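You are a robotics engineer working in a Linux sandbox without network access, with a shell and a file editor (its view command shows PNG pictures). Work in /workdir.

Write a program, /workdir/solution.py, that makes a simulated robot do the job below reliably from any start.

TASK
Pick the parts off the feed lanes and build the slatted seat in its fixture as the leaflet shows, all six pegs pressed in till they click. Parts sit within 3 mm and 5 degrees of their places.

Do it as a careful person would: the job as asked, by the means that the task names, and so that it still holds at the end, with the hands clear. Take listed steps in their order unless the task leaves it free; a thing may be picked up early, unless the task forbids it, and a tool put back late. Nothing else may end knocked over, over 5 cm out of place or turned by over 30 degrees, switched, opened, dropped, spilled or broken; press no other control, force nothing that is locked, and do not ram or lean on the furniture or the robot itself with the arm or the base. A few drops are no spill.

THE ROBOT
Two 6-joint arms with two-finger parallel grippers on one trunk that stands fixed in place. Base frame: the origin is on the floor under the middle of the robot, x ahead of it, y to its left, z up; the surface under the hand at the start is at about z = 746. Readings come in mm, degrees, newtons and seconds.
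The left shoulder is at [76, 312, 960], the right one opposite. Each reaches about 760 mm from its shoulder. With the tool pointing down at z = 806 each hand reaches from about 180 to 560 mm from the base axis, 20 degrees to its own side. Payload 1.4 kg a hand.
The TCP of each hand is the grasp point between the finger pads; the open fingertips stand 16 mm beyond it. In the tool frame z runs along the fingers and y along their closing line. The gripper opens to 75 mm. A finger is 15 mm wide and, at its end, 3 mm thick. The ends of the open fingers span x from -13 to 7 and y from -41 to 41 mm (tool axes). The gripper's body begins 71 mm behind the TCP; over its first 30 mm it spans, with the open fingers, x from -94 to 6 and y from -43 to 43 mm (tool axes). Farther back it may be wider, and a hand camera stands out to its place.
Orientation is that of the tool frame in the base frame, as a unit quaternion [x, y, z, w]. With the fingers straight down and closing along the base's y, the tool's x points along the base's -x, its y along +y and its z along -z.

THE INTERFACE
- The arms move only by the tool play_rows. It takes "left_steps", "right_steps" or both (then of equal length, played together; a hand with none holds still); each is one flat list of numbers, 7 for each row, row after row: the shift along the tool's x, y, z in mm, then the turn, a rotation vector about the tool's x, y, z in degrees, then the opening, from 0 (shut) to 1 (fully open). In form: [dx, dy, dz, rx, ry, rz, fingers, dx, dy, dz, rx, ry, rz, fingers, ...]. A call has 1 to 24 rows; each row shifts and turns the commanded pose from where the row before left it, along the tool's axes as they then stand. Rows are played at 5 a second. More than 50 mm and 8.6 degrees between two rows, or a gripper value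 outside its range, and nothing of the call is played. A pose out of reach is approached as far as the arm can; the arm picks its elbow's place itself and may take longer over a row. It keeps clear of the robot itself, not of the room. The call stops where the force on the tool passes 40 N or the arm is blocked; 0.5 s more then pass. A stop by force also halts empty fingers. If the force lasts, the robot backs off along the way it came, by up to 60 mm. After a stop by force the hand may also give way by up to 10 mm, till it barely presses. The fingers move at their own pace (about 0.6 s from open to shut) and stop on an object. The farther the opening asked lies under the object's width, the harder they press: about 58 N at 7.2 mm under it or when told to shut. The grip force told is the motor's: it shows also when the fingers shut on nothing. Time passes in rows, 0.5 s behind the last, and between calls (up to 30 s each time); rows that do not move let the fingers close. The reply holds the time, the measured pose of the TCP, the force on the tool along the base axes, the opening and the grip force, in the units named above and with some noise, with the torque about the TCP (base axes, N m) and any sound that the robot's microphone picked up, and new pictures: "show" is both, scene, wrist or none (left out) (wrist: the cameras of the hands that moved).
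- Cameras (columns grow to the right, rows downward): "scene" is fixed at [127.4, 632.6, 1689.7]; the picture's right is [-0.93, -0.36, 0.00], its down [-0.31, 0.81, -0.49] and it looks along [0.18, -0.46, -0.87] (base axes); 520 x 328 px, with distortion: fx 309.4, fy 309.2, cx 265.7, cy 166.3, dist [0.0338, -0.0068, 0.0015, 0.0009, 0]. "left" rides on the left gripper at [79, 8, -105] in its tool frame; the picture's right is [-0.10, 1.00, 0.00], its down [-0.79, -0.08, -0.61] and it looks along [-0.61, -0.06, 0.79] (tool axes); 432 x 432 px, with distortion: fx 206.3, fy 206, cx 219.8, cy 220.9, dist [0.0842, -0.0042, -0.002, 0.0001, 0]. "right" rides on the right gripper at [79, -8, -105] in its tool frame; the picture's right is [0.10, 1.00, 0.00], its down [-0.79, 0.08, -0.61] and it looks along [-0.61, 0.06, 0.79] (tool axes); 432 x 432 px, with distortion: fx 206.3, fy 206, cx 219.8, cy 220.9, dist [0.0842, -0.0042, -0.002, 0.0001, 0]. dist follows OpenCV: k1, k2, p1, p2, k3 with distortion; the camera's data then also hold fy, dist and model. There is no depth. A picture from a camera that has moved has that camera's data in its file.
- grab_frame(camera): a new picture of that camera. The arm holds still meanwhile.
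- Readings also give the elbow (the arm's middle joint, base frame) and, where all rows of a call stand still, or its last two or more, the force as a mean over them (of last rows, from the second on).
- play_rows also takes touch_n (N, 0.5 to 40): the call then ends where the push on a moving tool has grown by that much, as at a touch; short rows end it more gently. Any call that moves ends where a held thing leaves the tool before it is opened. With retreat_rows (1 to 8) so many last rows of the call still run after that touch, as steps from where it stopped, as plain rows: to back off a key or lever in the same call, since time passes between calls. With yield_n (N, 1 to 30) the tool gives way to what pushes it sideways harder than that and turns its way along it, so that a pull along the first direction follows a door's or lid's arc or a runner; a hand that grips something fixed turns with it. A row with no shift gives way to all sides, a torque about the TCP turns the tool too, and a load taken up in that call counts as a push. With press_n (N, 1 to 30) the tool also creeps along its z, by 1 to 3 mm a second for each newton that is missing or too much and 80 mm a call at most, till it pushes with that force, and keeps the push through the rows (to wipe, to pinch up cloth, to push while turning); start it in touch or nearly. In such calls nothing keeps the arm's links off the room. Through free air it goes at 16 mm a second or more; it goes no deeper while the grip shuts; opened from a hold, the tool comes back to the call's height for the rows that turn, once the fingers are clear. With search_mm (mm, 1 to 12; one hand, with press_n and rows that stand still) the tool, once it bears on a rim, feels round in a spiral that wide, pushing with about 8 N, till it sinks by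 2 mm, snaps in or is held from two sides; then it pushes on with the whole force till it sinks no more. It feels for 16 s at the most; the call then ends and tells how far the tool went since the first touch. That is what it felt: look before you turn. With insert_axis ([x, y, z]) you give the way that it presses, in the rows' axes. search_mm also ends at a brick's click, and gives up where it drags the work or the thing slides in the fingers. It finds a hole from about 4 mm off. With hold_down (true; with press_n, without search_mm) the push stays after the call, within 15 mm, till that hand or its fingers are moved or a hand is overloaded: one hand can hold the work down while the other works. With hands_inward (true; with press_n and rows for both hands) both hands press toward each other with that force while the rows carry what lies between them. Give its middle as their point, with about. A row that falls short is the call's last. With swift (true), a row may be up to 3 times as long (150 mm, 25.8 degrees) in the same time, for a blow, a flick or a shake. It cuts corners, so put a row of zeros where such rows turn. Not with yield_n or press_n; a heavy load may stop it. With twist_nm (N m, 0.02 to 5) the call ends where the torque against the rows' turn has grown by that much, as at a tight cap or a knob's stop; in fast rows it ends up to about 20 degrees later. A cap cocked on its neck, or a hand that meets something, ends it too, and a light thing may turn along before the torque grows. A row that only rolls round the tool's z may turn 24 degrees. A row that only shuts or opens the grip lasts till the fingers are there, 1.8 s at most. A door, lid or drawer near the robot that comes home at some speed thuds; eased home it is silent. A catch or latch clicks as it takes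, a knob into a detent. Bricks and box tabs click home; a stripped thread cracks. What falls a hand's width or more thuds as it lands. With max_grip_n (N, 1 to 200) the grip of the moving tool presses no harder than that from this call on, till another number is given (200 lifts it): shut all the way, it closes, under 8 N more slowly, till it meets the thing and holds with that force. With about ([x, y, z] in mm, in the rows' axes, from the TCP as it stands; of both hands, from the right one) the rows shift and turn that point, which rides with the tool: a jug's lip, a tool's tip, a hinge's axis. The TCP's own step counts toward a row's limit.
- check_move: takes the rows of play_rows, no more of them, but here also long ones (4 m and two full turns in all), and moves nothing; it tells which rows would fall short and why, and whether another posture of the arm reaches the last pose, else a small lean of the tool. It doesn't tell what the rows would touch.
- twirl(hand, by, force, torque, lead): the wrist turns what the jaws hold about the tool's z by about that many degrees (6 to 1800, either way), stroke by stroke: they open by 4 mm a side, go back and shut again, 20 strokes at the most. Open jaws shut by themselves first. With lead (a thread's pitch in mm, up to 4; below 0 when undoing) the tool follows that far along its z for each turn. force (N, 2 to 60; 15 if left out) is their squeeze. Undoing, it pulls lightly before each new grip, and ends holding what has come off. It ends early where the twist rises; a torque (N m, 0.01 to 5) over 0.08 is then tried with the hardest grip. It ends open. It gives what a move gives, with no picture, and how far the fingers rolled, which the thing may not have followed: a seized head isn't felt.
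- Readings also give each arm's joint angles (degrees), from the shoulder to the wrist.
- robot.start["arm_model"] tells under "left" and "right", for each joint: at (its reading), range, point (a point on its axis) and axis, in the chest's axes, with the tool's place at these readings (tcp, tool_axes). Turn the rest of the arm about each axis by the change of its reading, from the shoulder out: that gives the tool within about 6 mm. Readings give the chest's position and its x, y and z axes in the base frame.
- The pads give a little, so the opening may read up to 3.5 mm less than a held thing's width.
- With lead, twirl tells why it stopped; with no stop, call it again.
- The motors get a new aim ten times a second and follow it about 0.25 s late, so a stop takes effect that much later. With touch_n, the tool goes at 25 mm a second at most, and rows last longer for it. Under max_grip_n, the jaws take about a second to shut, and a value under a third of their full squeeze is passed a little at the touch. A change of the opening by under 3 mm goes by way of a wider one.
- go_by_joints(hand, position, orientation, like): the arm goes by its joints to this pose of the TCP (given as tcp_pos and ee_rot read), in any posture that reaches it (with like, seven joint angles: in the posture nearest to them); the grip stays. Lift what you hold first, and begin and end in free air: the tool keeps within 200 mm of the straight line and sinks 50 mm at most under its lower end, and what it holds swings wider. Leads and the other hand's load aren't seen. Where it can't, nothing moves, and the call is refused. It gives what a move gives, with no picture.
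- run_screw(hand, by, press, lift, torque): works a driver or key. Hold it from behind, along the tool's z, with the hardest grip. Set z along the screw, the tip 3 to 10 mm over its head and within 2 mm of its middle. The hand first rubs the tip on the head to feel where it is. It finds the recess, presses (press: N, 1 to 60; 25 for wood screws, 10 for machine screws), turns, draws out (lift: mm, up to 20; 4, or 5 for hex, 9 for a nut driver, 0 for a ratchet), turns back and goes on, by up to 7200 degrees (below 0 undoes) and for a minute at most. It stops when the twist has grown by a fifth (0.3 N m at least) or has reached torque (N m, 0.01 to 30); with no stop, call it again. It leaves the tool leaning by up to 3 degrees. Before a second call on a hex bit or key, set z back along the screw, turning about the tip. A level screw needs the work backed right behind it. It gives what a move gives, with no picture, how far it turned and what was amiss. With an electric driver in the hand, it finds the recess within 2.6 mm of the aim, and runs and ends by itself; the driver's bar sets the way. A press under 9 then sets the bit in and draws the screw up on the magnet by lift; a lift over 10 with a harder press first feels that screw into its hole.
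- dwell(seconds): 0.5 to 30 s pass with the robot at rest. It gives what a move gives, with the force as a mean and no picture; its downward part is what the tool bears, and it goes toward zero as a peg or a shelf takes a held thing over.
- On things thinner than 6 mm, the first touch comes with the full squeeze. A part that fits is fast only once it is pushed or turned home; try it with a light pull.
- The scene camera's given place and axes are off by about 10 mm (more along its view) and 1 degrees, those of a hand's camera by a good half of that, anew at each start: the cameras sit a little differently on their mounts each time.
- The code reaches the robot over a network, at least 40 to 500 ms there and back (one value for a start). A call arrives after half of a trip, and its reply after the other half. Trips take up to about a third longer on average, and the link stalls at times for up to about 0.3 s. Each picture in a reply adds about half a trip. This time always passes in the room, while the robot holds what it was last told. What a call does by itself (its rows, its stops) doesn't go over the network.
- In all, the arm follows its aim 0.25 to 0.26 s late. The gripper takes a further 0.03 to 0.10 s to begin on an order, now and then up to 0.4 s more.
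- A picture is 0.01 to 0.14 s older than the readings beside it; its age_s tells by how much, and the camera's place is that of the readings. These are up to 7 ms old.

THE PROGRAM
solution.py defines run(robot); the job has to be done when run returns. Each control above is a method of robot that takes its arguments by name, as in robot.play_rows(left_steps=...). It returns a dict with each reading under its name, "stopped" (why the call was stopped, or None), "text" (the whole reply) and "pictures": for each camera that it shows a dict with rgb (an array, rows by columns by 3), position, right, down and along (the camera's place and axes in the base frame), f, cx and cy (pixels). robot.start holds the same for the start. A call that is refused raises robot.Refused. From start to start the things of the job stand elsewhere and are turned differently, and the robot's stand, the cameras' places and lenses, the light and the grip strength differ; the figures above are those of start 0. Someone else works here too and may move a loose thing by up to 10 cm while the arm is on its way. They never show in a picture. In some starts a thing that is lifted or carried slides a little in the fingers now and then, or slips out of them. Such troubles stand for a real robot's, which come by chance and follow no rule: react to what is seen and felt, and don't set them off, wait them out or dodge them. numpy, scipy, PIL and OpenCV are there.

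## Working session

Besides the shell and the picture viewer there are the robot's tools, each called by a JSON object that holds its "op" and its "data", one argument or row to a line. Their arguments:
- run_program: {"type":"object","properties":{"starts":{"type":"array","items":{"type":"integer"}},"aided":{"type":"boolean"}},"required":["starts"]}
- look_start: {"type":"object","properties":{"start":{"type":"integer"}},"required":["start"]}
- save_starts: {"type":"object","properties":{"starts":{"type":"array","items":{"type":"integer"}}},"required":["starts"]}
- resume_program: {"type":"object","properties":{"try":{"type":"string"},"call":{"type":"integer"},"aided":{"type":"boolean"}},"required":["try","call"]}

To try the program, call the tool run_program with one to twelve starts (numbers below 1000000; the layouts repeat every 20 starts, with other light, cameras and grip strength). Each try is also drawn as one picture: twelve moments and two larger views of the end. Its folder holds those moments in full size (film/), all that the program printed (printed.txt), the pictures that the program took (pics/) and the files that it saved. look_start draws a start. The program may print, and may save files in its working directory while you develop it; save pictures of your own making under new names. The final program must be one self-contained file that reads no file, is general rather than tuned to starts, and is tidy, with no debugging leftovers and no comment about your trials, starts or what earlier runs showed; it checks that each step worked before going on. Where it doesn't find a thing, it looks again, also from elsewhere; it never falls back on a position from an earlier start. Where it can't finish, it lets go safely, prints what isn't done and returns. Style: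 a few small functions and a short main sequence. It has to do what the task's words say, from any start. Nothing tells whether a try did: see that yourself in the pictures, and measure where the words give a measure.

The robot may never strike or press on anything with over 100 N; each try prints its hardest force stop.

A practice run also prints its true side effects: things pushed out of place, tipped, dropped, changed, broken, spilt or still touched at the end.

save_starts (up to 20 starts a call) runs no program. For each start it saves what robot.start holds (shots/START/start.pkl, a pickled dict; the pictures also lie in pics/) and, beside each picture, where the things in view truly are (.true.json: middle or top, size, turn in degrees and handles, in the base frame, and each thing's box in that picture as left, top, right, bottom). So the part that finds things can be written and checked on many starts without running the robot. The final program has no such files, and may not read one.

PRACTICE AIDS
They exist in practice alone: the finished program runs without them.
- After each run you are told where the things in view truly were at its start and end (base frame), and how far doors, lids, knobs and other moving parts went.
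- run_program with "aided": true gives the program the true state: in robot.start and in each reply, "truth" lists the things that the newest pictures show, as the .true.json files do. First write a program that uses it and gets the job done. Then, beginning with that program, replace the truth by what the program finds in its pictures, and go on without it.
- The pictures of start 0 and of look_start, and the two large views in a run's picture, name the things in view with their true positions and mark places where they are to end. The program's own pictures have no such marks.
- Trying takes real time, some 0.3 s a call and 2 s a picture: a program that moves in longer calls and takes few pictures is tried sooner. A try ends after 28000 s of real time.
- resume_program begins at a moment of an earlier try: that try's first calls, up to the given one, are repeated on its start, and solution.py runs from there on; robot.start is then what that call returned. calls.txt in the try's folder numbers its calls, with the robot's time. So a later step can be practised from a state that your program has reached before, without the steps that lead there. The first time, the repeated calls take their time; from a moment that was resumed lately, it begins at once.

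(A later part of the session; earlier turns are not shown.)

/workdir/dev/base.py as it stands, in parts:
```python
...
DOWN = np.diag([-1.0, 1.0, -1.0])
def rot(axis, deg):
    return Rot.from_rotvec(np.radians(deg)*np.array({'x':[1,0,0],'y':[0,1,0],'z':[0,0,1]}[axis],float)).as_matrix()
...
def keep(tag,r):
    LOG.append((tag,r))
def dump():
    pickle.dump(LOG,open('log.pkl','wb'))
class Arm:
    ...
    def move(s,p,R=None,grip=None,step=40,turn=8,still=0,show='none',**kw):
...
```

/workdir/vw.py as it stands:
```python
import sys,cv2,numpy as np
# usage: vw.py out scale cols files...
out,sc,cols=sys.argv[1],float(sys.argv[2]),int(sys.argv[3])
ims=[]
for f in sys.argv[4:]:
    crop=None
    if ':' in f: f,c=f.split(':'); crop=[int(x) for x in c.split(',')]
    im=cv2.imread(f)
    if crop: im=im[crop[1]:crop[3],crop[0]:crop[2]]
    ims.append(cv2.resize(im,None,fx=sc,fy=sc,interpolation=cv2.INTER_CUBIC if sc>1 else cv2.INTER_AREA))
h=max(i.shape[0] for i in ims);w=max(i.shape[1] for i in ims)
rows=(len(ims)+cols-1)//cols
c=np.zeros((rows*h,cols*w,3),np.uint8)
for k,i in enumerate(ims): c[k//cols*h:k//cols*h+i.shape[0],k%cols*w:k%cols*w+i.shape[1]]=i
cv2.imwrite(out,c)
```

{"op": "run_program", "data": {
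  "starts": [0],
  "aided": true
}}

```text
start 0: the program ran to its end; ended at 24 s after 17 calls; force stops 1, the hardest at 40 N; side effects: none; picture: runs/003_start0/film.png
truly, at the start (base frame, mm): pale seat slat middle [330.0, 528.0, 791.0], turned 0.0 degrees; brown seat slat middle [330.0, 393.0, 791.0], turned 0.0 degrees; pale seat slat middle [330.0, -209.0, 791.0], turned 0.0 degrees; brown seat slat middle [330.0, -344.0, 791.0], turned 0.0 degrees; pale seat slat middle [330.0, 258.0, 791.0], turned 0.0 degrees; square side rail middle [330.0, 317.0, 789.0], turned 0.0 degrees; square side rail middle [330.0, -150.0, 789.0], turned 0.0 degrees; flat cross rail middle [330.0, 457.0, 788.0], turned 0.0 degrees; flat cross rail middle [330.0, -280.0, 788.0], turned 0.0 degrees; brown peg middle [501.0, 176.0, 762.0], turned 150.0 degrees; brown peg middle [569.0, 284.0, 762.0], turned 46.0 degrees; brown peg middle [542.0, 375.0, 762.0], turned 168.0 degrees; brown peg middle [595.0, -173.0, 762.0], turned -25.0 degrees; brown peg middle [542.0, -138.0, 762.0], turned 94.0 degrees; brown peg middle [555.0, -179.0, 762.0], turned -107.0 degrees; leaflet middle [724.0, 50.0, 873.0], turned -90.0 degrees
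truly, at the end (base frame, mm): pale seat slat middle [330.0, 528.0, 791.0], turned 0.0 degrees; brown seat slat middle [330.0, 393.0, 791.0], turned 0.0 degrees; pale seat slat middle [330.0, -209.0, 791.0], turned 0.0 degrees; brown seat slat middle [330.0, -344.0, 791.0], turned 0.0 degrees; pale seat slat middle [330.0, 258.0, 791.0], turned 0.0 degrees; square side rail middle [330.0, 317.0, 789.0], turned 0.0 degrees; square side rail middle [330.0, -150.0, 789.0], turned 0.0 degrees; flat cross rail middle [330.0, 457.0, 788.0], turned 0.0 degrees; flat cross rail middle [330.0, -280.0, 788.0], turned 0.0 degrees; brown peg middle [501.0, 176.0, 762.0], turned 150.0 degrees; brown peg middle [569.0, 284.0, 762.0], turned 46.0 degrees; brown peg middle [542.0, 375.0, 762.0], turned 168.0 degrees; brown peg middle [595.0, -173.0, 762.0], turned -25.0 degrees; brown peg middle [542.0, -138.0, 762.0], turned 94.0 degrees; brown peg middle [555.0, -179.0, 762.0], turned -107.0 degrees; leaflet middle [724.0, 50.0, 873.0], turned -90.0 degrees
bow', 'right_tcp_pos', 'right_ee_rot', 'right_ft_force', 'right_wrist_torque', 'right_grip_width', 'right_grip_force', 'right_joint angles', 'right_elbow', "left joints allow a turn about the tool's z of", 'chest position', 'chest axes', 'truth', 'pictures'])
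left cmd [ 330.   54. 1000.] err [-0.4 -3.4 -1. ] [-0.5  0.   0. ] f [-3.4  2.8 -1.4] q [38.4 30.1  0.  62.  87.5 89.6 38.3] t 5.8
left cmd [330.  54. 900.] err [-1.4 -3.4  3. ] [-0.7 -0.2  0. ] f [ 1.  -0.7  0.5] q [38.4 29.4  0.  85.  65.  89.6 38.4] t 7.0
left cmd [420.  54. 880.] err [-3.3 -1.3  1.3] [-0.3  0.   0. ] f [-4.4  2.6 -0.8] q [31.5 48.6  0.  58.2 73.  89.7 31.6] t 8.2
left cmd [300.  54. 860.] err [1.1 0.3 1.2] [-0.2  0.3 -0.1] f [ 1.2 -2.6 -0.2] q [40.6 27.6  0.  97.8 54.7 89.6 40.5] t 9.7
left cmd [480.  54. 900.] err [-27.   -4.   -1.5] [-0.6 -0.7 -0.1] f [ 4.5 -2.6  1.2] q [29.7 62.4  0.  28.2 88.4 89.8 29.6] t 11.3
left cmd [ 450.  100. 1000.] err [-12.4 -27.8 -67.8] [-0.5 -0.3 -0.1] f [ 5.  -2.5  1.1] q [28.3 52.7  0.  39.  87.7 89.7 28.2] t 12.3
left cmd [687.5 197.  977.9] err [-11.8 -27.8 -58.8] [-0.5 -0.8 -0. ] f [ 0.  -0.4  0.6] q [ 14.9  43.    0.   81.   -7.  103.    7.1] t 14.5
left cmd [687.5  97.  977.9] err [-13.2 -24.9 -57.5] [-0.6 -1.  -0.4] f [-1.1 -0.3  0.7] q [ 25.   50.6   0.   66.9   0.7 111.9  11.9] t 15.7
left cmd [687.5  -8.  977.9] err [-12.8 -20.8 -67.2] [ 0.2  0.2 -0.3] f [-2.4  2.   1.1] q [ 34.   74.9   0.   20.6  26.1 119.7  16.8] t 16.9
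left cmd [ 687.5 -108.   977.9] err [-10.8  75.4 -56.4] [-0.6 -1.2 -0.3] f [-1.   1.3  0.6] q [ 34.2  75.7   0.   17.8  26.7 119.9  16.9] t 17.7
left cmd [ 635.3 -108.   875.5] err [-12.3  76.6 -67.8] [-0.2 -0.4 -0.4] f [ 2.  -1.1  0.7] q [ 37.3  64.3   0.   66.3  -8.5 122.5  18.8] t 19.0
left cmd [635.3  -8.  875.5] err [-12.3  76.2 -72.8] [-0.3 -0.2 -0. ] f [ 2.5 -1.9 -2.2] q [ 28.1  54.1   0.   89.4 -23.7 114.8  13.7] t 20.2
left cmd [635.3  97.  875.5] err [ -9.8  72.9 -70.5] [-0.3 -0.1  0.1] f [ 1.2 -0.4 -0.1] q [ 16.5  48.1   0.  102.1 -32.3 104.6   7.9] t 21.4
left cmd [635.3 197.  875.5] err [-12.8  -9.1 -61.3] [-12.9  -0.9  -5.3] f [  0.7 -18.2  -3.6] q [  9.8  45.6   0.  107.3 -38.   88.3  13.4] t 22.6
STOP stopped in row 3 (left hand): the force on the tool passed its limit at 40 N (the readings are from after the stop); the commanded pose is now the measured one
left cmd [ 450.  200. 1000.] err [ 170.8   20.5 -149.8] [-11.8 -61.8   4.2] f [-9.2  8.7 17.5] q [  6.6  38.6   0.  107.1 -28.6  88.3  12.2] t 23.6
```

```bash
cd /workdir/runs/003_start0; ls . pics; head -c 5000 printed.txt; cat calls.txt | cut -c1-300; python3 -c "
import pickle
L=pickle.load(open('log.pkl','rb'))
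print(L[5][1]['text']); print(L[9][1]['text']); print(L[1][1]['truth'][:3])
"
```

```text
.:
calls.txt
film
film.png
log.pkl
pics
printed.txt
solution.py

pics:
000_left.json
000_left.png
000_right.json
000_right.png
000_scene.json
000_scene.png
002_left.json
002_left.png
002_scene.json
002_scene.png
003_left.json
003_left.png
004_left.json
004_left.png
005_left.json
005_left.png
006_left.json
006_left.png
008_left.json
008_left.png
010_left.json
010_left.png
011_left.json
011_left.png
013_left.json
013_left.png
014_left.json
014_left.png
015_left.json
015_left.png
016_left.json
016_left.png
017_left.json
017_left.png
019_left.json
019_left.png
right cmd [ 280. -380.  980.] err [-5.4 -1.2  0.3] [-0.6  0.2  0.1] f [-2.6  1.5 -1.6] q [-17.   -0.2   0.  104.8  75.5  90.7 -17.1] t 2.2
t: 2.2
left_tcp_pos: [258.1, 474.2, 965.7]
left_ee_rot: [-0.001, 1.0, 0.006, -0.001]
left_ft_force: [0.1, 0.1, -0.7]
left_wrist_torque: [0.02, -0.03, 0.01]
left_grip_width: 75.0
left_grip_force: 0.1
left_joint angles: [-35.4, 5.4, 0.0, 102.2, 72.1, 90.6, -35.3]
left_elbow: [97.1, 326.1, 1222.9]
right_tcp_pos: [274.6, -381.2, 980.3]
right_ee_rot: [-0.001, 1.0, -0.005, -0.002]
right_ft_force: [-2.6, 1.5, -1.6]
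right_wrist_torque: [-0.04, -0.01, -0.08]
right_grip_width: 75.0
right_grip_force: 0.0
right_joint angles: [-17.0, -0.2, 0.0, 104.8, 75.5, 90.7, -17.1]
right_elbow: [77.9, -305.9, 1224.0]
right joints allow a turn about the tool's z of: [140.0, -100.0]
chest position: [0.2, -0.2, 960.2]
chest axes: [[1.0, 0.0, 0.0], [0.0, 1.0, 0.0], [0.0, 0.0, 1.0]]
left cmd [350. 250. 980.] err [0.9 0.  1.2] [-0.2 -0.5  0. ] f [-2.1  0.  -1.2] q [ 8.4 14.2  0.  88.3 77.1 89.9  8.4] t 4.1
t: 4.1
left_tcp_pos: [350.9, 250.0, 981.2]
left_ee_rot: [0.0, 1.0, -0.002, 0.004]
left_ft_force: [-2.1, 0.0, -1.2]
left_wrist_torque: [-0.01, -0.03, -0.04]
left_grip_width: 75.0
left_grip_force: 0.0
left_joint angles: [8.4, 14.2, 0.0, 88.3, 77.1, 89.9, 8.4]
left_elbow: [144.0, 287.9, 1216.1]
right_tcp_pos: [275.0, -381.3, 980.6]
right_ee_rot: [-0.001, 1.0, -0.005, -0.001]
right_ft_force: [0.2, 0.3, -1.4]
right_wrist_torque: [-0.01, -0.01, -0.05]
right_grip_width: 75.0
right_grip_force: 0.0
right_joint angles: [-17.0, -0.2, 0.0, 104.7, 75.4, 90.6, -17.1]
right_elbow: [77.9, -305.9, 1224.0]
left joints allow a turn about the tool's z of: [130.0, -110.0]
chest position: [0.2, -0.2, 960.2]
chest axes: [[1.0, 0.0, 0.0], [0.0, 1.0, 0.0], [0.0, 0.0, 1.0]]
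dict_keys(['stopped', 'text', 't', 'left_tcp_pos', 'left_ee_rot', 'left_ft_force', 'left_wrist_torque', 'left_grip_width', 'left_grip_force', 'left_joint angles', 'left_elbow', 'right_tcp_pos', 'right_ee_rot', 'right_ft_force', 'right_wrist_torque', 'right_grip_width', 'right_grip_force', 'right_joint angles', 'right_elbow', "left joints allow a turn about the tool's z of", 'chest position', 'chest axes', 'truth', 'pictures'])
left cmd [ 330.   54. 1000.] err [-0.4 -3.4 -1. ] [-0.5  0.   0. ] f [-3.4  2.8 -1.4] q [38.4 30.1  0.  62.  87.5 89.6 38.3] t 5.8
left cmd [330.  54. 900.] err [-1.4 -3.4  3. ] [-0.7 -0.2  0. ] f [ 1.  -0.7  0.5] q [38.4 29.4  0.  85.  65.  89.6 38.4] t 7.0
left cmd [420.  54. 880.] err [-3.3 -1.3  1.3] [-0.3  0.   0. ] f [-4.4  2.6 -0.8] q [31.5 48.6  0.  58.2 73.  89.7 31.6] t 8.2
left cmd [300.  54. 860.] err [1.1 0.3 1.2] [-0.2  0.3 -0.1] f [ 1.2 -2.6 -0.2] q [40.6 27.6  0.  97.8 54.7 89.6 40.5] t 9.7
left cmd [480.  54. 900.] err [-27.   -4.   -1.5] [-0.6 -0.7 -0.1] f [ 4.5 -2.6  1.2] q [29.7 62.4  0.  28.2 88.4 89.8 29.6] t 11.3
left cmd [ 450.  100. 1000.] err [-12.4 -27.8 -67.8] [-0.5 -0.3 -0.1] f [ 5.  -2.5  1.1] q [28.3 52.7  0.  39.  87.7 89.7 28.2] t 12.3
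left cmd [687.5 197.  977.9] err [-11.8 -27.8 -58.8] [-0.5 -0.8 -0. ] f [ 0.  -0.4  0.6] q [ 14.9  43.    0.   81.   -7.  103.    7.1] t 14.5
left cmd [687.5  97.  977.9] err [-13.2 -24.9 -57.5] [-0.6 -1.  -0.4] f [-1.1 -0.3  0.7] q [ 25.   50.6   0.   66.9   0.7 111.9  11.9] t 15.7
left cmd [687.5  -8.  977.9] err [-12.8 -20.8 -67.2] [ 0.2  0.2 -0.3] f [-2.4  2.   1.1] q [ 34.   74.9   0.   20.6  26.1 119.7  16.8] t 16.9
left cmd [ 687.5 -108.   977.9] err [-10.8  75.4 -56.4] [-0.6 -1.2 -0.3] f [-1.   1.3  0.6] q [ 34.2  75.7   0.   17.8  26.7 119.9  16.9] t 17.7
left cmd [ 635.3 -108.   875.5] err [-12.3  76.6 -67.8] [-0.2 -0.4 -0.4] f [ 2.  -1.1  0.7] q [ 37.3  64.3   0.   66.3  -8.5 122.5  18.8] t 19.0
left cmd [635.3  -8.  875.5] err [-12.3  76.2 -72.8] [-0.3 -0.2 -0. ] f [ 2.5 -1.9 -2.2] q [ 28.1  54.1   0.   89.4 -23.7 114.8  13.7] t 20.2
left cmd [635.3  97.  875.5] err [ -9.8  72.9 -70.5] [-0.3 -0.1  0.1] f [ 1.2 -0.4 -0.1] q [ 16.5  48.1   0.  102.1 -32.3 104.6   7.9] t 21.4
left cmd [635.3 197.  875.5] err [-12.8  -9.1 -61.3] [-12.9  -0.9  -5.3] f [  0.7 -18.2  -3.6] q [  9.8  45.6   0.  107.3 -38.   88.3  13.4] t 22.6
STOP stopped in row 3 (left hand): the force on the tool passed its limit at 40 N (the readings are from after the stop); the commanded pose is now the measured one
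left cmd [ 450.  200. 1000.] err [ 170.8   20.5 -149.8] [-11.8 -61.8   4.2] f [-9.2  8.7 17.5] q [  6.6  38.6   0.  107.1 -28.6  88.3  12.2] t 23.6
1 2.2 s play_rows
2 4.1 s play_rows
3 5.8 s play_rows
4 7.0 s play_rows
5 8.2 s play_rows
6 9.7 s play_rows
7 11.3 s play_rows
8 12.3 s play_rows
9 14.5 s play_rows
10 15.7 s play_rows
11 16.9 s play_rows
12 17.7 s play_rows
13 19.0 s play_rows
14 20.2 s play_rows
15 21.4 s play_rows
16 22.6 s play_rows
17 23.6 s play_rows
t: 11.3
left_tcp_pos: [453.0, 50.0, 898.5]
left_ee_rot: [0.001, 1.0, -0.005, 0.006]
left_ft_force: [4.5, -2.6, 1.2]
left_wrist_torque: [0.02, 0.06, 0.02]
left_grip_width: 75.0
left_grip_force: 0.2
left_joint angles: [29.7, 62.4, 0.0, 28.2, 88.4, 89.8, 29.6]
left_elbow: [280.7, 174.0, 1082.2]
left hand out of reach, approached as far as the arm can: row 5 (row 5: joint 4 at its end (1 is at the shoulder); short by 27.0 mm and 0.0 degrees)
right_tcp_pos: [275.3, -381.2, 980.7]
right_ee_rot: [-0.001, 1.0, -0.005, -0.001]
right_ft_force: [-0.2, -0.1, -0.6]
right_wrist_torque: [-0.03, -0.04, -0.02]
right_grip_width: 75.0
right_grip_force: 0.0
right_joint angles: [-17.1, -0.2, 0.0, 104.7, 75.4, 90.6, -17.1]
right_elbow: [77.9, -305.9, 1224.0]
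left joints allow a turn about the tool's z of: [0.0, -90.0]
chest position: [0.2, -0.2, 960.2]
chest axes: [[1.0, 0.0, 0.0], [0.0, 1.0, 0.0], [0.0, 0.0, 1.0]]
t: 17.7
left_tcp_pos: [676.7, -32.6, 921.5]
left_ee_rot: [-0.001, 0.847, -0.006, 0.531]
left_ft_force: [-1.0, 1.3, 0.6]
left_wrist_torque: [-0.02, -0.02, -0.02]
left_grip_width: 75.0
left_grip_force: 0.0
left_joint angles: [34.2, 75.7, 0.0, 17.8, 26.7, 119.9, 16.9]
left_elbow: [287.9, 144.8, 1025.0]
left hand out of reach, approached as far as the arm can: row 1 (row 1: the arm is stretched; short by 30.0 mm and 0.0 degrees)
right_tcp_pos: [275.4, -381.2, 980.8]
right_ee_rot: [-0.001, 1.0, -0.005, 0.0]
right_ft_force: [0.2, 0.6, -1.2]
right_wrist_torque: [0.0, 0.0, -0.04]
right_grip_width: 75.0
right_grip_force: 0.0
right_joint angles: [-17.0, -0.2, 0.0, 104.6, 75.5, 90.6, -17.1]
right_elbow: [77.9, -305.9, 1224.0]
left joints allow a turn about the tool's z of: [0.0, -100.0]
chest position: [0.2, -0.2, 960.2]
chest axes: [[1.0, 0.0, 0.0], [0.0, 1.0, 0.0], [0.0, 0.0, 1.0]]
[{'name': 'pale seat slat', 'centre': [330.0, 528.0, 791.0], 'size': [280.0, 42.0, 18.0], 'yaw': 0.0, 'tilt': 45, 'foot_top_z': [770.0, 812.0]}, {'name': 'brown seat slat', 'centre': [330.0, 393.0, 791.0], 'size': [280.0, 42.0, 18.0], 'yaw': 0.0, 'tilt': 45, 'foot_top_z': [770.0, 812.0]}, {'name': 'pale seat slat', 'centre': [330.0, -209.0, 791.0], 'size': [280.0, 42.0, 18.0], 'yaw': 0.0, 'tilt': 45, 'foot_top_z': [770.0, 812.0]}]
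```

View /workdir/runs/003_start0/film.png

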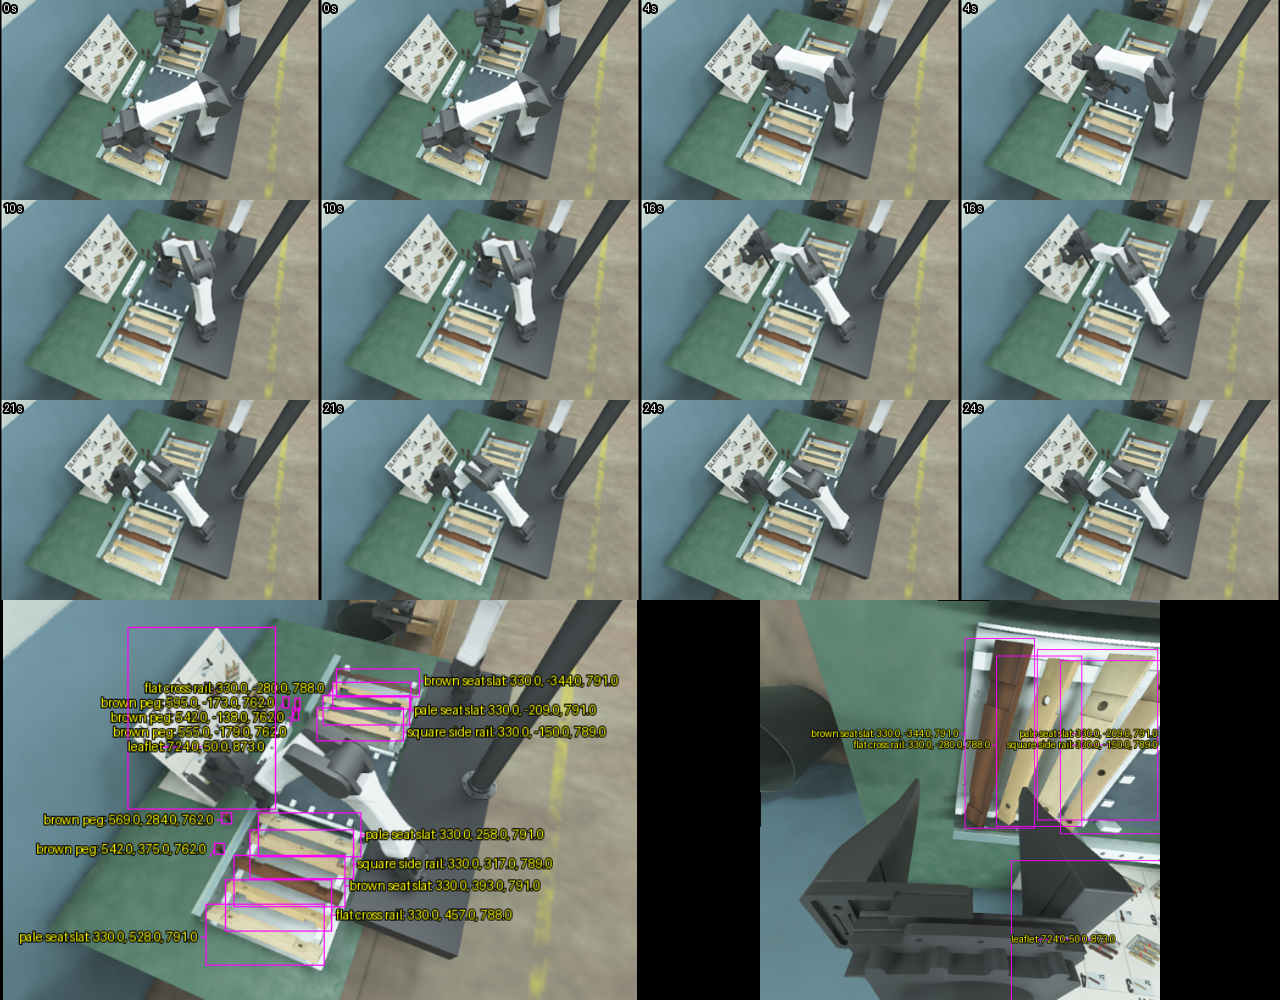

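```bash
cd /workdir; P=runs/003_start0/pics; python3 vw.py v/a.png 1.5 3 $P/002_left.png $P/003_left.png $P/004_left.png $P/005_left.png $P/006_left.png $P/008_left.png; python3 vw.py v/b.png 1.3 3 $P/010_left.png $P/011_left.png $P/013_left.png $P/014_left.png $P/015_left.png $P/016_left.png $P/017_left.png $P/019_left.png
```

```text
(no output)
```

View /workdir/v/a.png

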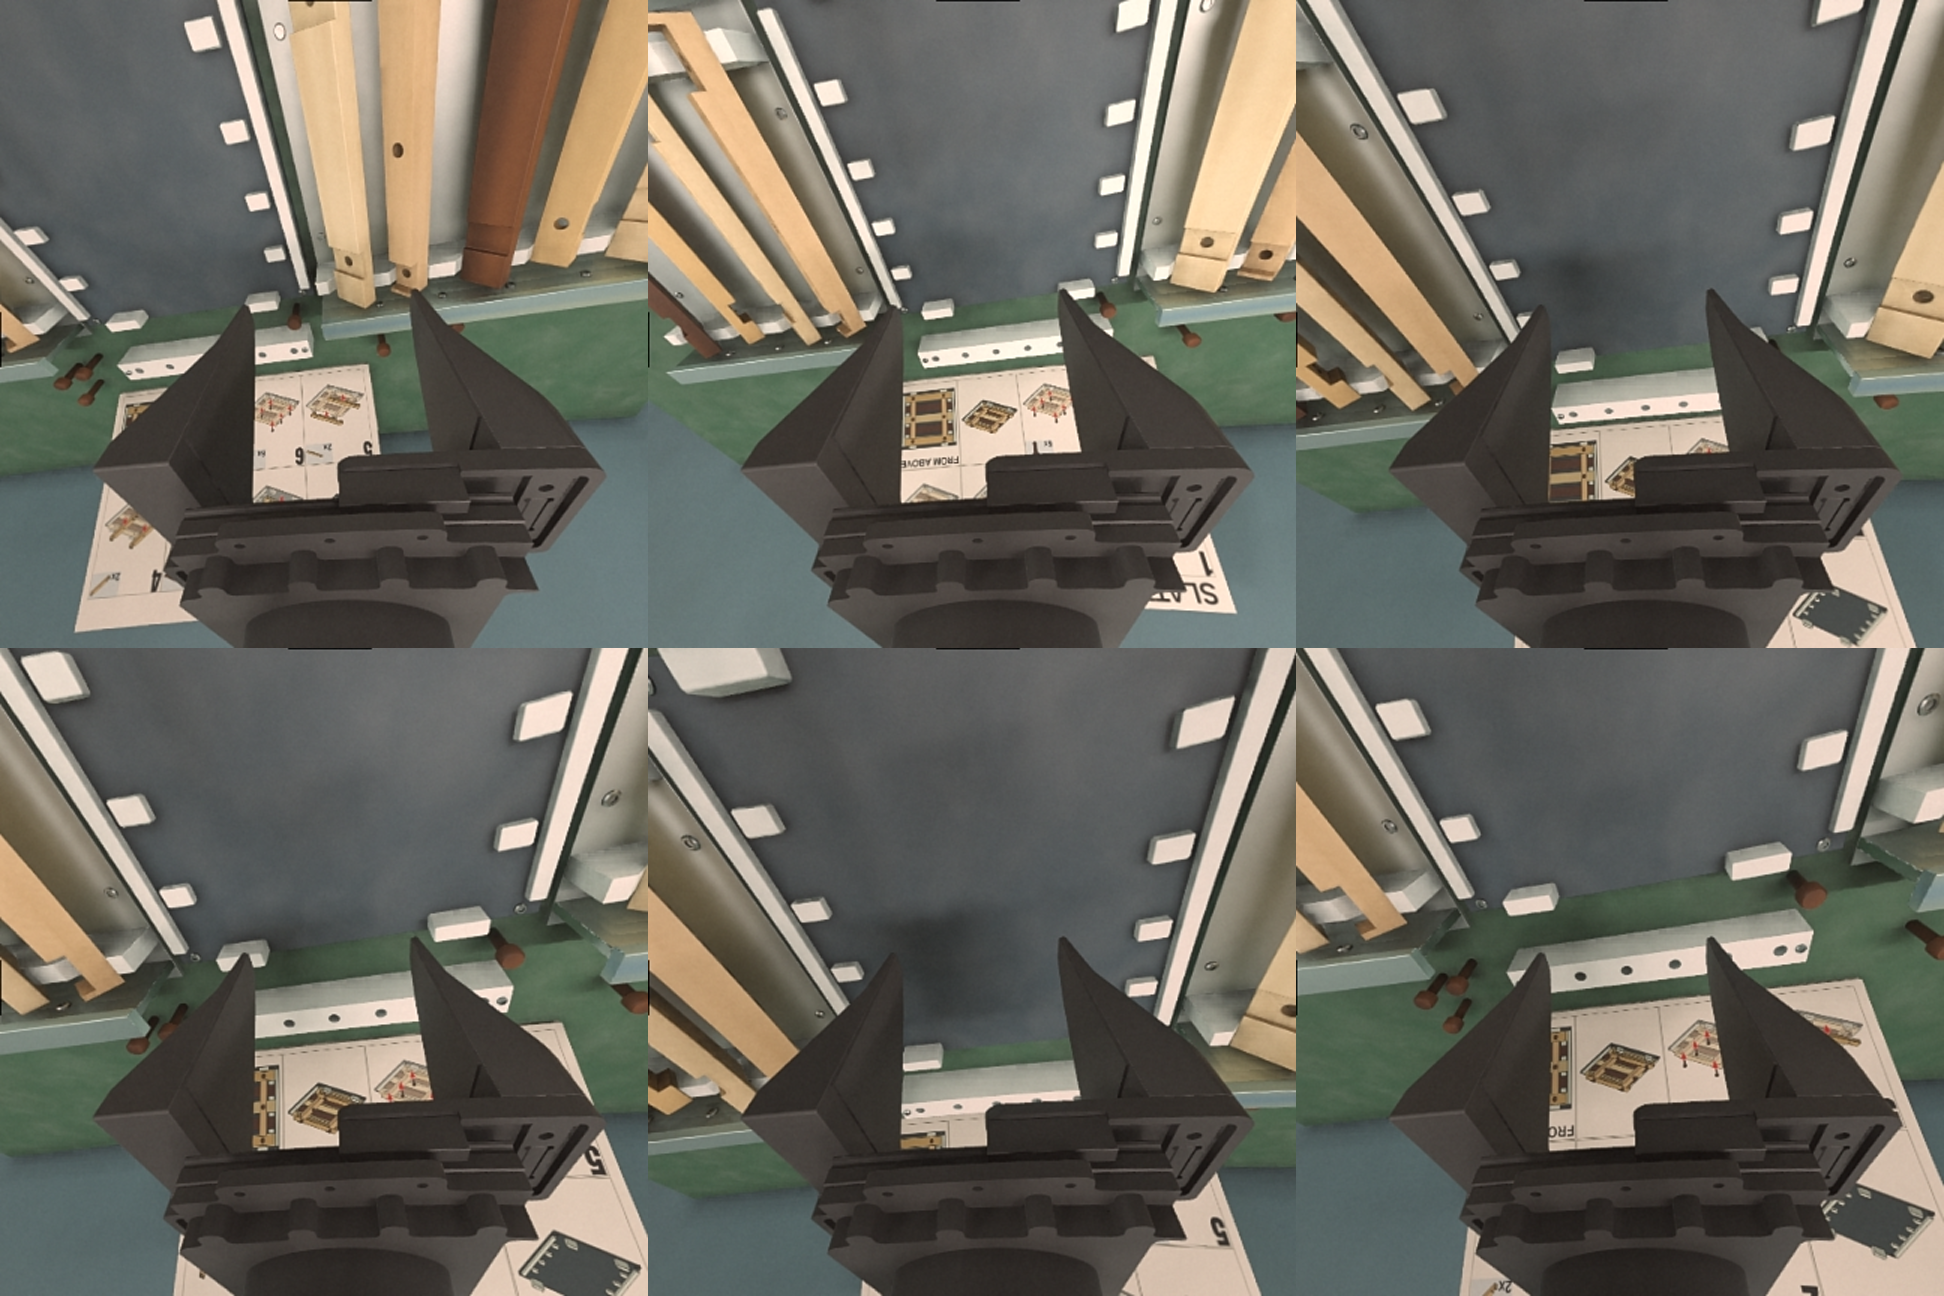

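View /workdir/v/b.png

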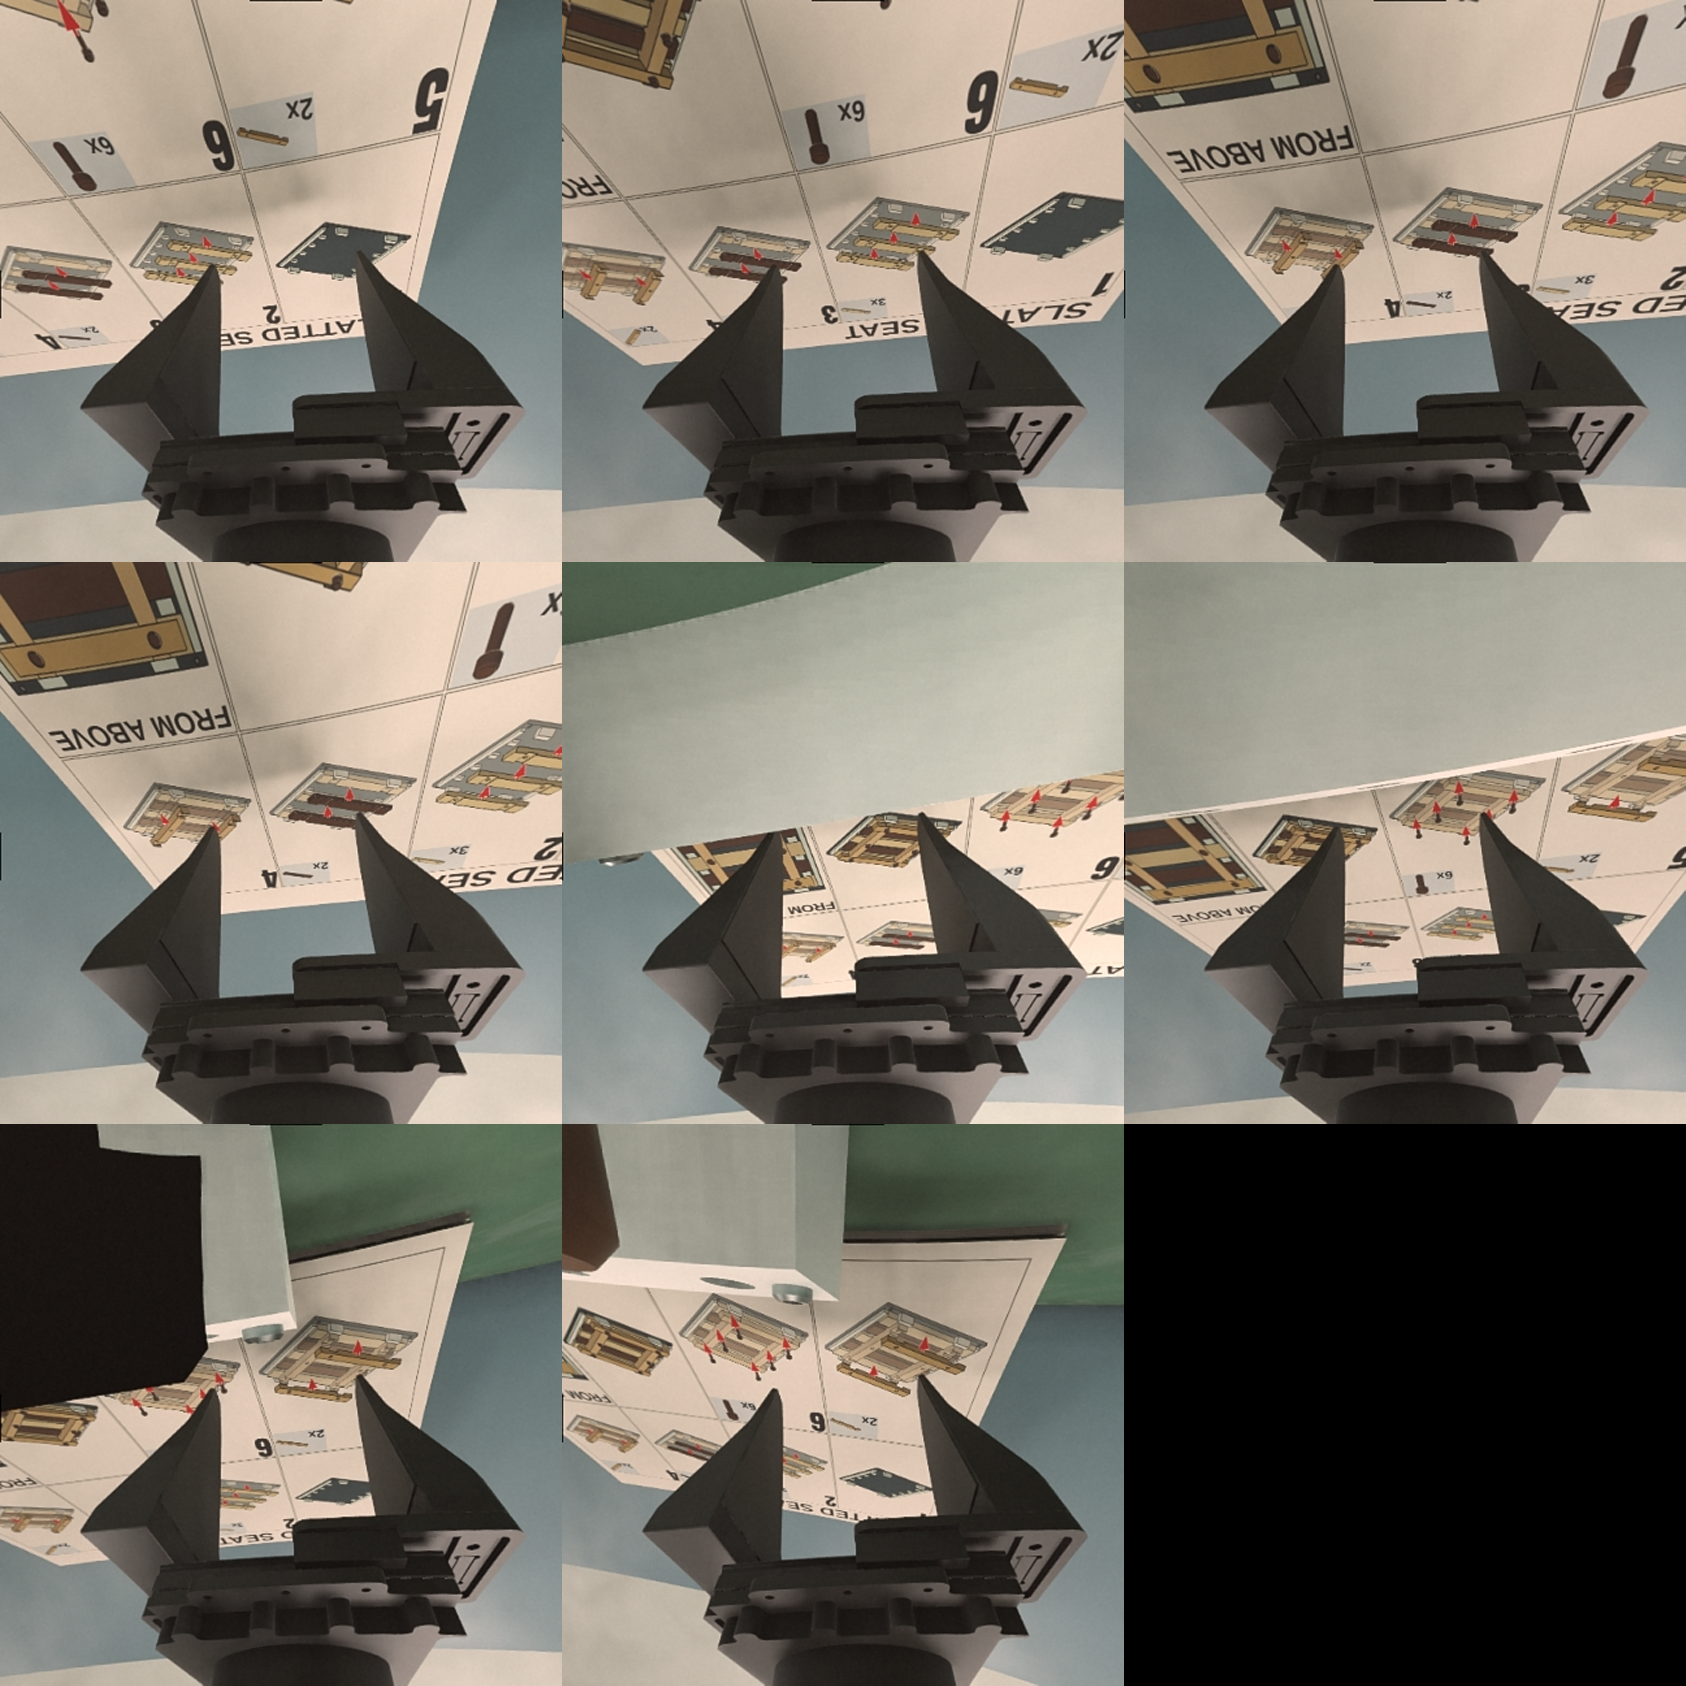

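```bash
cd /workdir; cat > dev/kin.py <<'E'
import numpy as np
RANGE = np.array([[-148,173],[-88,118],[2,175],[-88,88],[2,178],[-118,118]],float)
def ik(side,p,R):
    """side +1 left, -1 right. Returns 6 joint readings or None."""
    base=np.array([60,300*side,960.])
    z=R[:,2]; w=p-166.5*z-base
    yaw=np.arctan2(w[1],w[0]); er=np.array([np.cos(yaw),np.sin(yaw),0]); n=np.array([-np.sin(yaw),np.cos(yaw),0])
    lean=np.arcsin(np.clip(z@n,-1,1)); pitch=np.arctan2(z@er,z[2])%(2*np.pi)
    a=np.array([w@er-20-73.7*np.sin(pitch),w[2]-73.7*np.cos(pitch)]); d=np.hypot(*a)
    c=(d*d-264**2-252.2**2)/(2*264*252.2)
    if abs(c)>1: return None
    bend=np.arccos(c); sh=np.arctan2(a[0],a[1])-np.arctan2(252.2*np.sin(bend),264+252.2*c)
    x0=np.cos(pitch)*er-np.sin(pitch)*np.array([0,0,1.])
    roll=np.arctan2(R[:,0]@np.cross(z,x0),R[:,0]@x0)
    sh,el=np.degrees(sh),np.degrees(bend)+13.75
    return np.array([-side*np.degrees(yaw),sh,el,np.degrees(pitch)-sh-el,90+side*np.degrees(lean),-side*np.degrees(roll)])
def slack(side,p,R):
    q=ik(side,np.array(p,float),R)
    if q is None: return -99
    return min(np.min(q-RANGE[:,0]),np.min(RANGE[:,1]-q),q[2]-18)
E
python3 - <<'E'
import sys; sys.path.insert(0,'/workdir/dev')
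from kin import *; from base import *
L=pickle.load(open('/workdir/runs/003_start0/log.pkl','rb'))
for t,r in L[::2]:
    for n,s in (('left',1),('right',-1)):
        print(n,ik(s,np.array(r[n+'_tcp_pos']),Rot.from_quat(r[n+'_ee_rot']).as_matrix()).round(1),r[n+'_joint angles'])
import json
for s in range(20):
    for c in ('scene','left','right'):
        T=json.load(open(f'/workdir/shots/{s}/pics/000_{c}.true.json'))['things']
        for t in T:
            if 'peg' in t['name'] and (t['tilt'] or t['centre'][2]!=762): print(s,c,t)
    print(s,len(T),set(t['name'] for t in T)-{'brown peg','pale seat slat','brown seat slat','square side rail','flat cross rail'})
E
```

```text
left [ 9.7  4.5 99.6 75.4 89.9  9.7] [8.4, 14.2, 0.0, 88.3, 77.1, 89.9, 8.4]
right [-20.3  -9.3 113.   76.2  90.6 -20.4] [-17.0, -0.2, 0.0, 104.7, 75.4, 90.6, -17.1]
left [42.7 22.1 95.8 61.5 89.7 42.7] [38.4, 29.4, 0.0, 85.0, 65.0, 89.6, 38.4]
right [-20.3  -9.3 113.   76.2  90.6 -20.4] [-17.0, -0.2, 0.0, 104.7, 75.4, 90.6, -17.1]
left [ 45.3  21.1 107.2  51.8  89.6  45.2] [40.6, 27.6, 0.0, 97.8, 54.7, 89.6, 40.5]
right [-20.3  -9.3 113.   76.2  90.6 -20.4] [-17.0, -0.2, 0.0, 104.7, 75.4, 90.6, -17.1]
left [ 15.6  43.1  90.8 -16.8 103.7   7.5] [14.9, 43.0, 0.0, 81.0, -7.0, 103.0, 7.1]
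right [-20.2  -9.3 112.9  76.3  90.6 -20.3] [-17.0, -0.2, 0.0, 104.6, 75.4, 90.6, -17.1]
left [ 35.1  65.3  48.7   8.1 120.6  17.5] [34.0, 74.9, 0.0, 20.6, 26.1, 119.7, 16.8]
right [-20.3  -9.4 113.   76.2  90.5 -20.4] [-17.0, -0.2, 0.0, 104.6, 75.5, 90.6, -17.1]
left [ 38.6  66.1  72.9 -16.5 123.5  19.5] [37.3, 64.3, 0.0, 66.3, -8.5, 122.5, 18.8]
right [-20.3  -9.3 113.   76.2  90.5 -20.4] [-17.1, -0.2, 0.0, 104.6, 75.5, 90.6, -17.1]
left [ 17.3  52.1 107.  -41.1 105.3   8.3] [16.5, 48.1, 0.0, 102.1, -32.3, 104.6, 7.9]
right [-20.3  -9.3 112.9  76.2  90.5 -20.4] [-17.1, -0.2, 0.0, 104.6, 75.5, 90.5, -17.1]
0 16 {'leaflet'}
1 15 set()
2 16 {'leaflet'}
3 16 {'leaflet'}
4 14 set()
5 15 set()
6 15 set()
7 14 set()
8 scene {'name': 'brown peg', 'centre': [481.0, 102.0, 756.0], 'size': [18.0, 18.0, 45.0], 'yaw': 89.0, 'tilt': 75, 'foot_top_z': [739.0, 772.0], 'box': [287, 135, 300, 140]}
8 left {'name': 'brown peg', 'centre': [481.0, 102.0, 756.0], 'size': [18.0, 18.0, 45.0], 'yaw': 89.0, 'tilt': 75, 'foot_top_z': [739.0, 772.0], 'box': [142, 219, 151, 228]}
8 right {'name': 'brown peg', 'centre': [481.0, 102.0, 756.0], 'size': [18.0, 18.0, 45.0], 'yaw': 89.0, 'tilt': 75, 'foot_top_z': [739.0, 772.0]}
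8 15 set()
9 15 set()
10 15 set()
11 scene {'name': 'brown peg', 'centre': [668.0, -90.0, 766.0], 'size': [18.0, 18.0, 45.0], 'yaw': 99.0, 'tilt': 1, 'foot_top_z': [744.0, 789.0], 'box': [343, 179, 350, 187]}
11 left {'name': 'brown peg', 'centre': [668.0, -90.0, 766.0], 'size': [18.0, 18.0, 45.0], 'yaw': 99.0, 'tilt': 1, 'foot_top_z': [744.0, 789.0], 'box': [18, 309, 29, 317]}
11 right {'name': 'brown peg', 'centre': [668.0, -90.0, 766.0], 'size': [18.0, 18.0, 45.0], 'yaw': 99.0, 'tilt': 1, 'foot_top_z': [744.0, 789.0]}
11 15 set()
12 15 set()
13 scene {'name': 'brown peg', 'centre': [538.0, -78.0, 753.0], 'size': [18.0, 18.0, 45.0], 'yaw': -127.0, 'tilt': 65, 'foot_top_z': [734.0, 772.0]}
13 left {'name': 'brown peg', 'centre': [538.0, -78.0, 753.0], 'size': [18.0, 18.0, 45.0], 'yaw': -127.0, 'tilt': 65, 'foot_top_z': [734.0, 772.0], 'box': [2, 294, 12, 303]}
13 right {'name': 'brown peg', 'centre': [538.0, -78.0, 753.0], 'size': [18.0, 18.0, 45.0], 'yaw': -127.0, 'tilt': 65, 'foot_top_z': [734.0, 772.0], 'box': [208, 231, 224, 242]}
13 15 set()
14 15 set()
15 14 set()
16 scene {'name': 'brown peg', 'centre': [527.0, -9.0, 766.0], 'size': [18.0, 18.0, 45.0], 'yaw': -86.0, 'tilt': 6, 'foot_top_z': [742.0, 789.0]}
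16 left {'name': 'brown peg', 'centre': [527.0, -9.0, 766.0], 'size': [18.0, 18.0, 45.0], 'yaw': -86.0, 'tilt': 6, 'foot_top_z': [742.0, 789.0], 'box': [112, 244, 127, 259]}
16 right {'name': 'brown peg', 'centre': [527.0, -9.0, 766.0], 'size': [18.0, 18.0, 45.0], 'yaw': -86.0, 'tilt': 6, 'foot_top_z': [742.0, 789.0], 'box': [241, 229, 249, 245]}
16 14 set()
17 scene {'name': 'brown peg', 'centre': [573.0, -37.0, 766.0], 'size': [18.0, 18.0, 45.0], 'yaw': 50.0, 'tilt': 5, 'foot_top_z': [742.0, 789.0], 'box': [349, 163, 354, 170]}
17 left {'name': 'brown peg', 'centre': [573.0, -37.0, 766.0], 'size': [18.0, 18.0, 45.0], 'yaw': 50.0, 'tilt': 5, 'foot_top_z': [742.0, 789.0]}
17 right {'name': 'brown peg', 'centre': [573.0, -37.0, 766.0], 'size': [18.0, 18.0, 45.0], 'yaw': 50.0, 'tilt': 5, 'foot_top_z': [742.0, 789.0], 'box': [380, 283, 394, 292]}
17 16 {'leaflet'}
18 14 {'leaflet'}
19 15 set()
```

```bash
cd /workdir; sed -i 's/w=p-166.5\*z-base/w=p-166.5*z-44.0*R[:,0]-base/; s/w=p-166.5\*z-44.0\*R\[:,0\]-base/w=p-166.5*z-44.0*R[:,0]-base/' dev/kin.py
python3 - <<'E'
import sys; sys.path.insert(0,'/workdir/dev')
from kin import *; from base import *
L=pickle.load(open('/workdir/runs/003_start0/log.pkl','rb'))
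for t,r in L[::2]:
    for n,s in (('left',1),):
        print(n,ik(s,np.array(r[n+'_tcp_pos']),Rot.from_quat(r[n+'_ee_rot']).as_matrix()).round(1),r[n+'_joint angles'])
n,s='right',-1
print(n,ik(s,np.array(r[n+'_tcp_pos']),Rot.from_quat(r[n+'_ee_rot']).as_matrix()).round(1),r[n+'_joint angles'])
E
python3 vw.py v/a.png 5 3 shots/8/pics/000_left.png:110,190,210,260 shots/13/pics/000_right.png:170,200,270,270 shots/16/pics/000_left.png:70,215,170,285 shots/17/pics/000_right.png:332,250,432,320 shots/11/pics/000_scene.png:300,150,400,220 shots/8/pics/000_scene.png:245,100,345,170
```

```text
left [ 8.4 14.1 88.3 77.1 89.8  8.4] [8.4, 14.2, 0.0, 88.3, 77.1, 89.9, 8.4]
left [38.4 29.4 85.  65.  89.6 38.4] [38.4, 29.4, 0.0, 85.0, 65.0, 89.6, 38.4]
left [40.6 27.6 97.7 54.8 89.6 40.5] [40.6, 27.6, 0.0, 97.8, 54.7, 89.6, 40.5]
left [ 14.9  43.1  80.8  -6.9 103.1   7.2] [14.9, 43.0, 0.0, 81.0, -7.0, 103.0, 7.1]
left [ 34.   74.8  20.9  26.  119.7  16.8] [34.0, 74.9, 0.0, 20.6, 26.1, 119.7, 16.8]
left [ 37.3  64.2  66.4  -8.7 122.4  18.7] [37.3, 64.3, 0.0, 66.3, -8.5, 122.5, 18.8]
left [ 16.5  48.1 102.  -32.2 104.6   8. ] [16.5, 48.1, 0.0, 102.1, -32.3, 104.6, 7.9]
right [-17.   -0.2 104.6  75.4  90.5 -17.1] [-17.1, -0.2, 0.0, 104.6, 75.5, 90.5, -17.1]
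```

View /workdir/v/a.png

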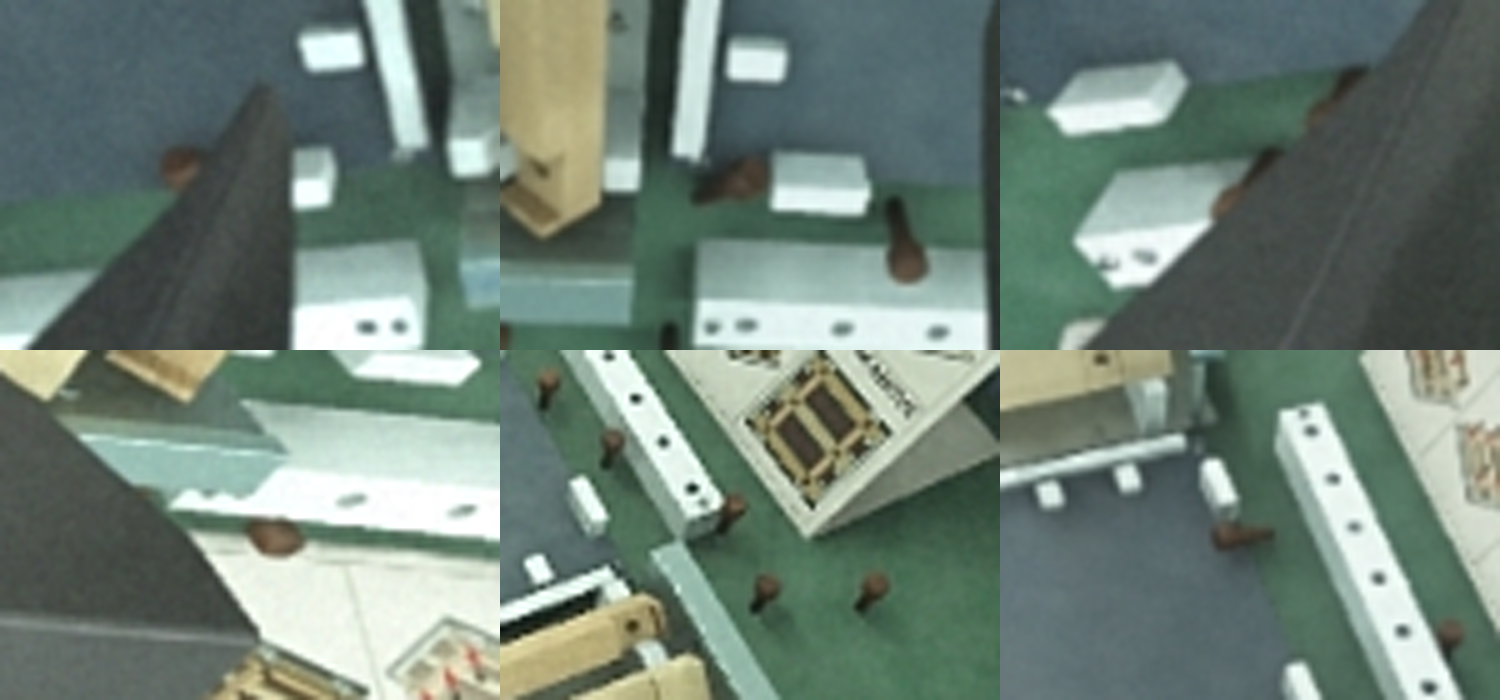

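```bash
cd /workdir; cat > dev/e1.py <<'E'
def cam_pose(side,cam,R):
    return np.array(cam,float)-R@np.array([79,8*side,-105.])
def go(A,side,p,R,tag=None):
    p=np.array(p,float)
    for t in np.linspace(0,1,8)[1:]:
        Rt=A.cR@Rot.from_rotvec(t*Rot.from_matrix(A.cR.T@R).as_rotvec()).as_matrix()
        if slack(side,A.cp+t*(p-A.cp),Rt)<1:
            print('skip',p,t); return
    r=A.move(p,R,show='wrist' if tag else 'none',still=2)
    if tag: keep(tag,r)
    if 'out of reach' in r['text'] or r['stopped']: print(r['text']); A.cp,A.cR=A.p.copy(),A.R.copy()
def run(robot):
    L,Rr=Arm(robot,'left'),Arm(robot,'right')
    go(Rr,-1,[280,-380,980],DOWN)
    for A,side,ys in ((L,1,(205,102)),(Rr,-1,(-105,0))):
        go(A,side,[380,200*side,980],DOWN)
        R1=rot('y',-56)@DOWN
        for y in ys: go(A,side,cam_pose(side,[575,y,975],R1),R1,'leaf')
        R2=rot('y',-41)@DOWN
        for y in ys[::-1]: go(A,side,cam_pose(side,[528,y,905],R2),R2,'leaf')
        go(A,side,[380,200*side,980],DOWN)
        go(A,side,[280,380*side,980],DOWN)
    for A,side,ys in ((L,1,(500,400,300,150,54)),(Rr,-1,(-350,-250,-150,-20))):
        for y in ys:
            Rv=rot('y',-15)@DOWN
            go(A,side,[330,y,930],Rv,'a')
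            go(A,side,[250,y,900],DOWN,'b')
            go(A,side,[400,y,880],DOWN,'c')
        go(A,side,[300,250*side,980],DOWN)
        go(A,side,[280,380*side,980],DOWN)
    dump()
E
cat dev/base.py dev/kin.py dev/e1.py > solution.py
```

```text
(no output)
```

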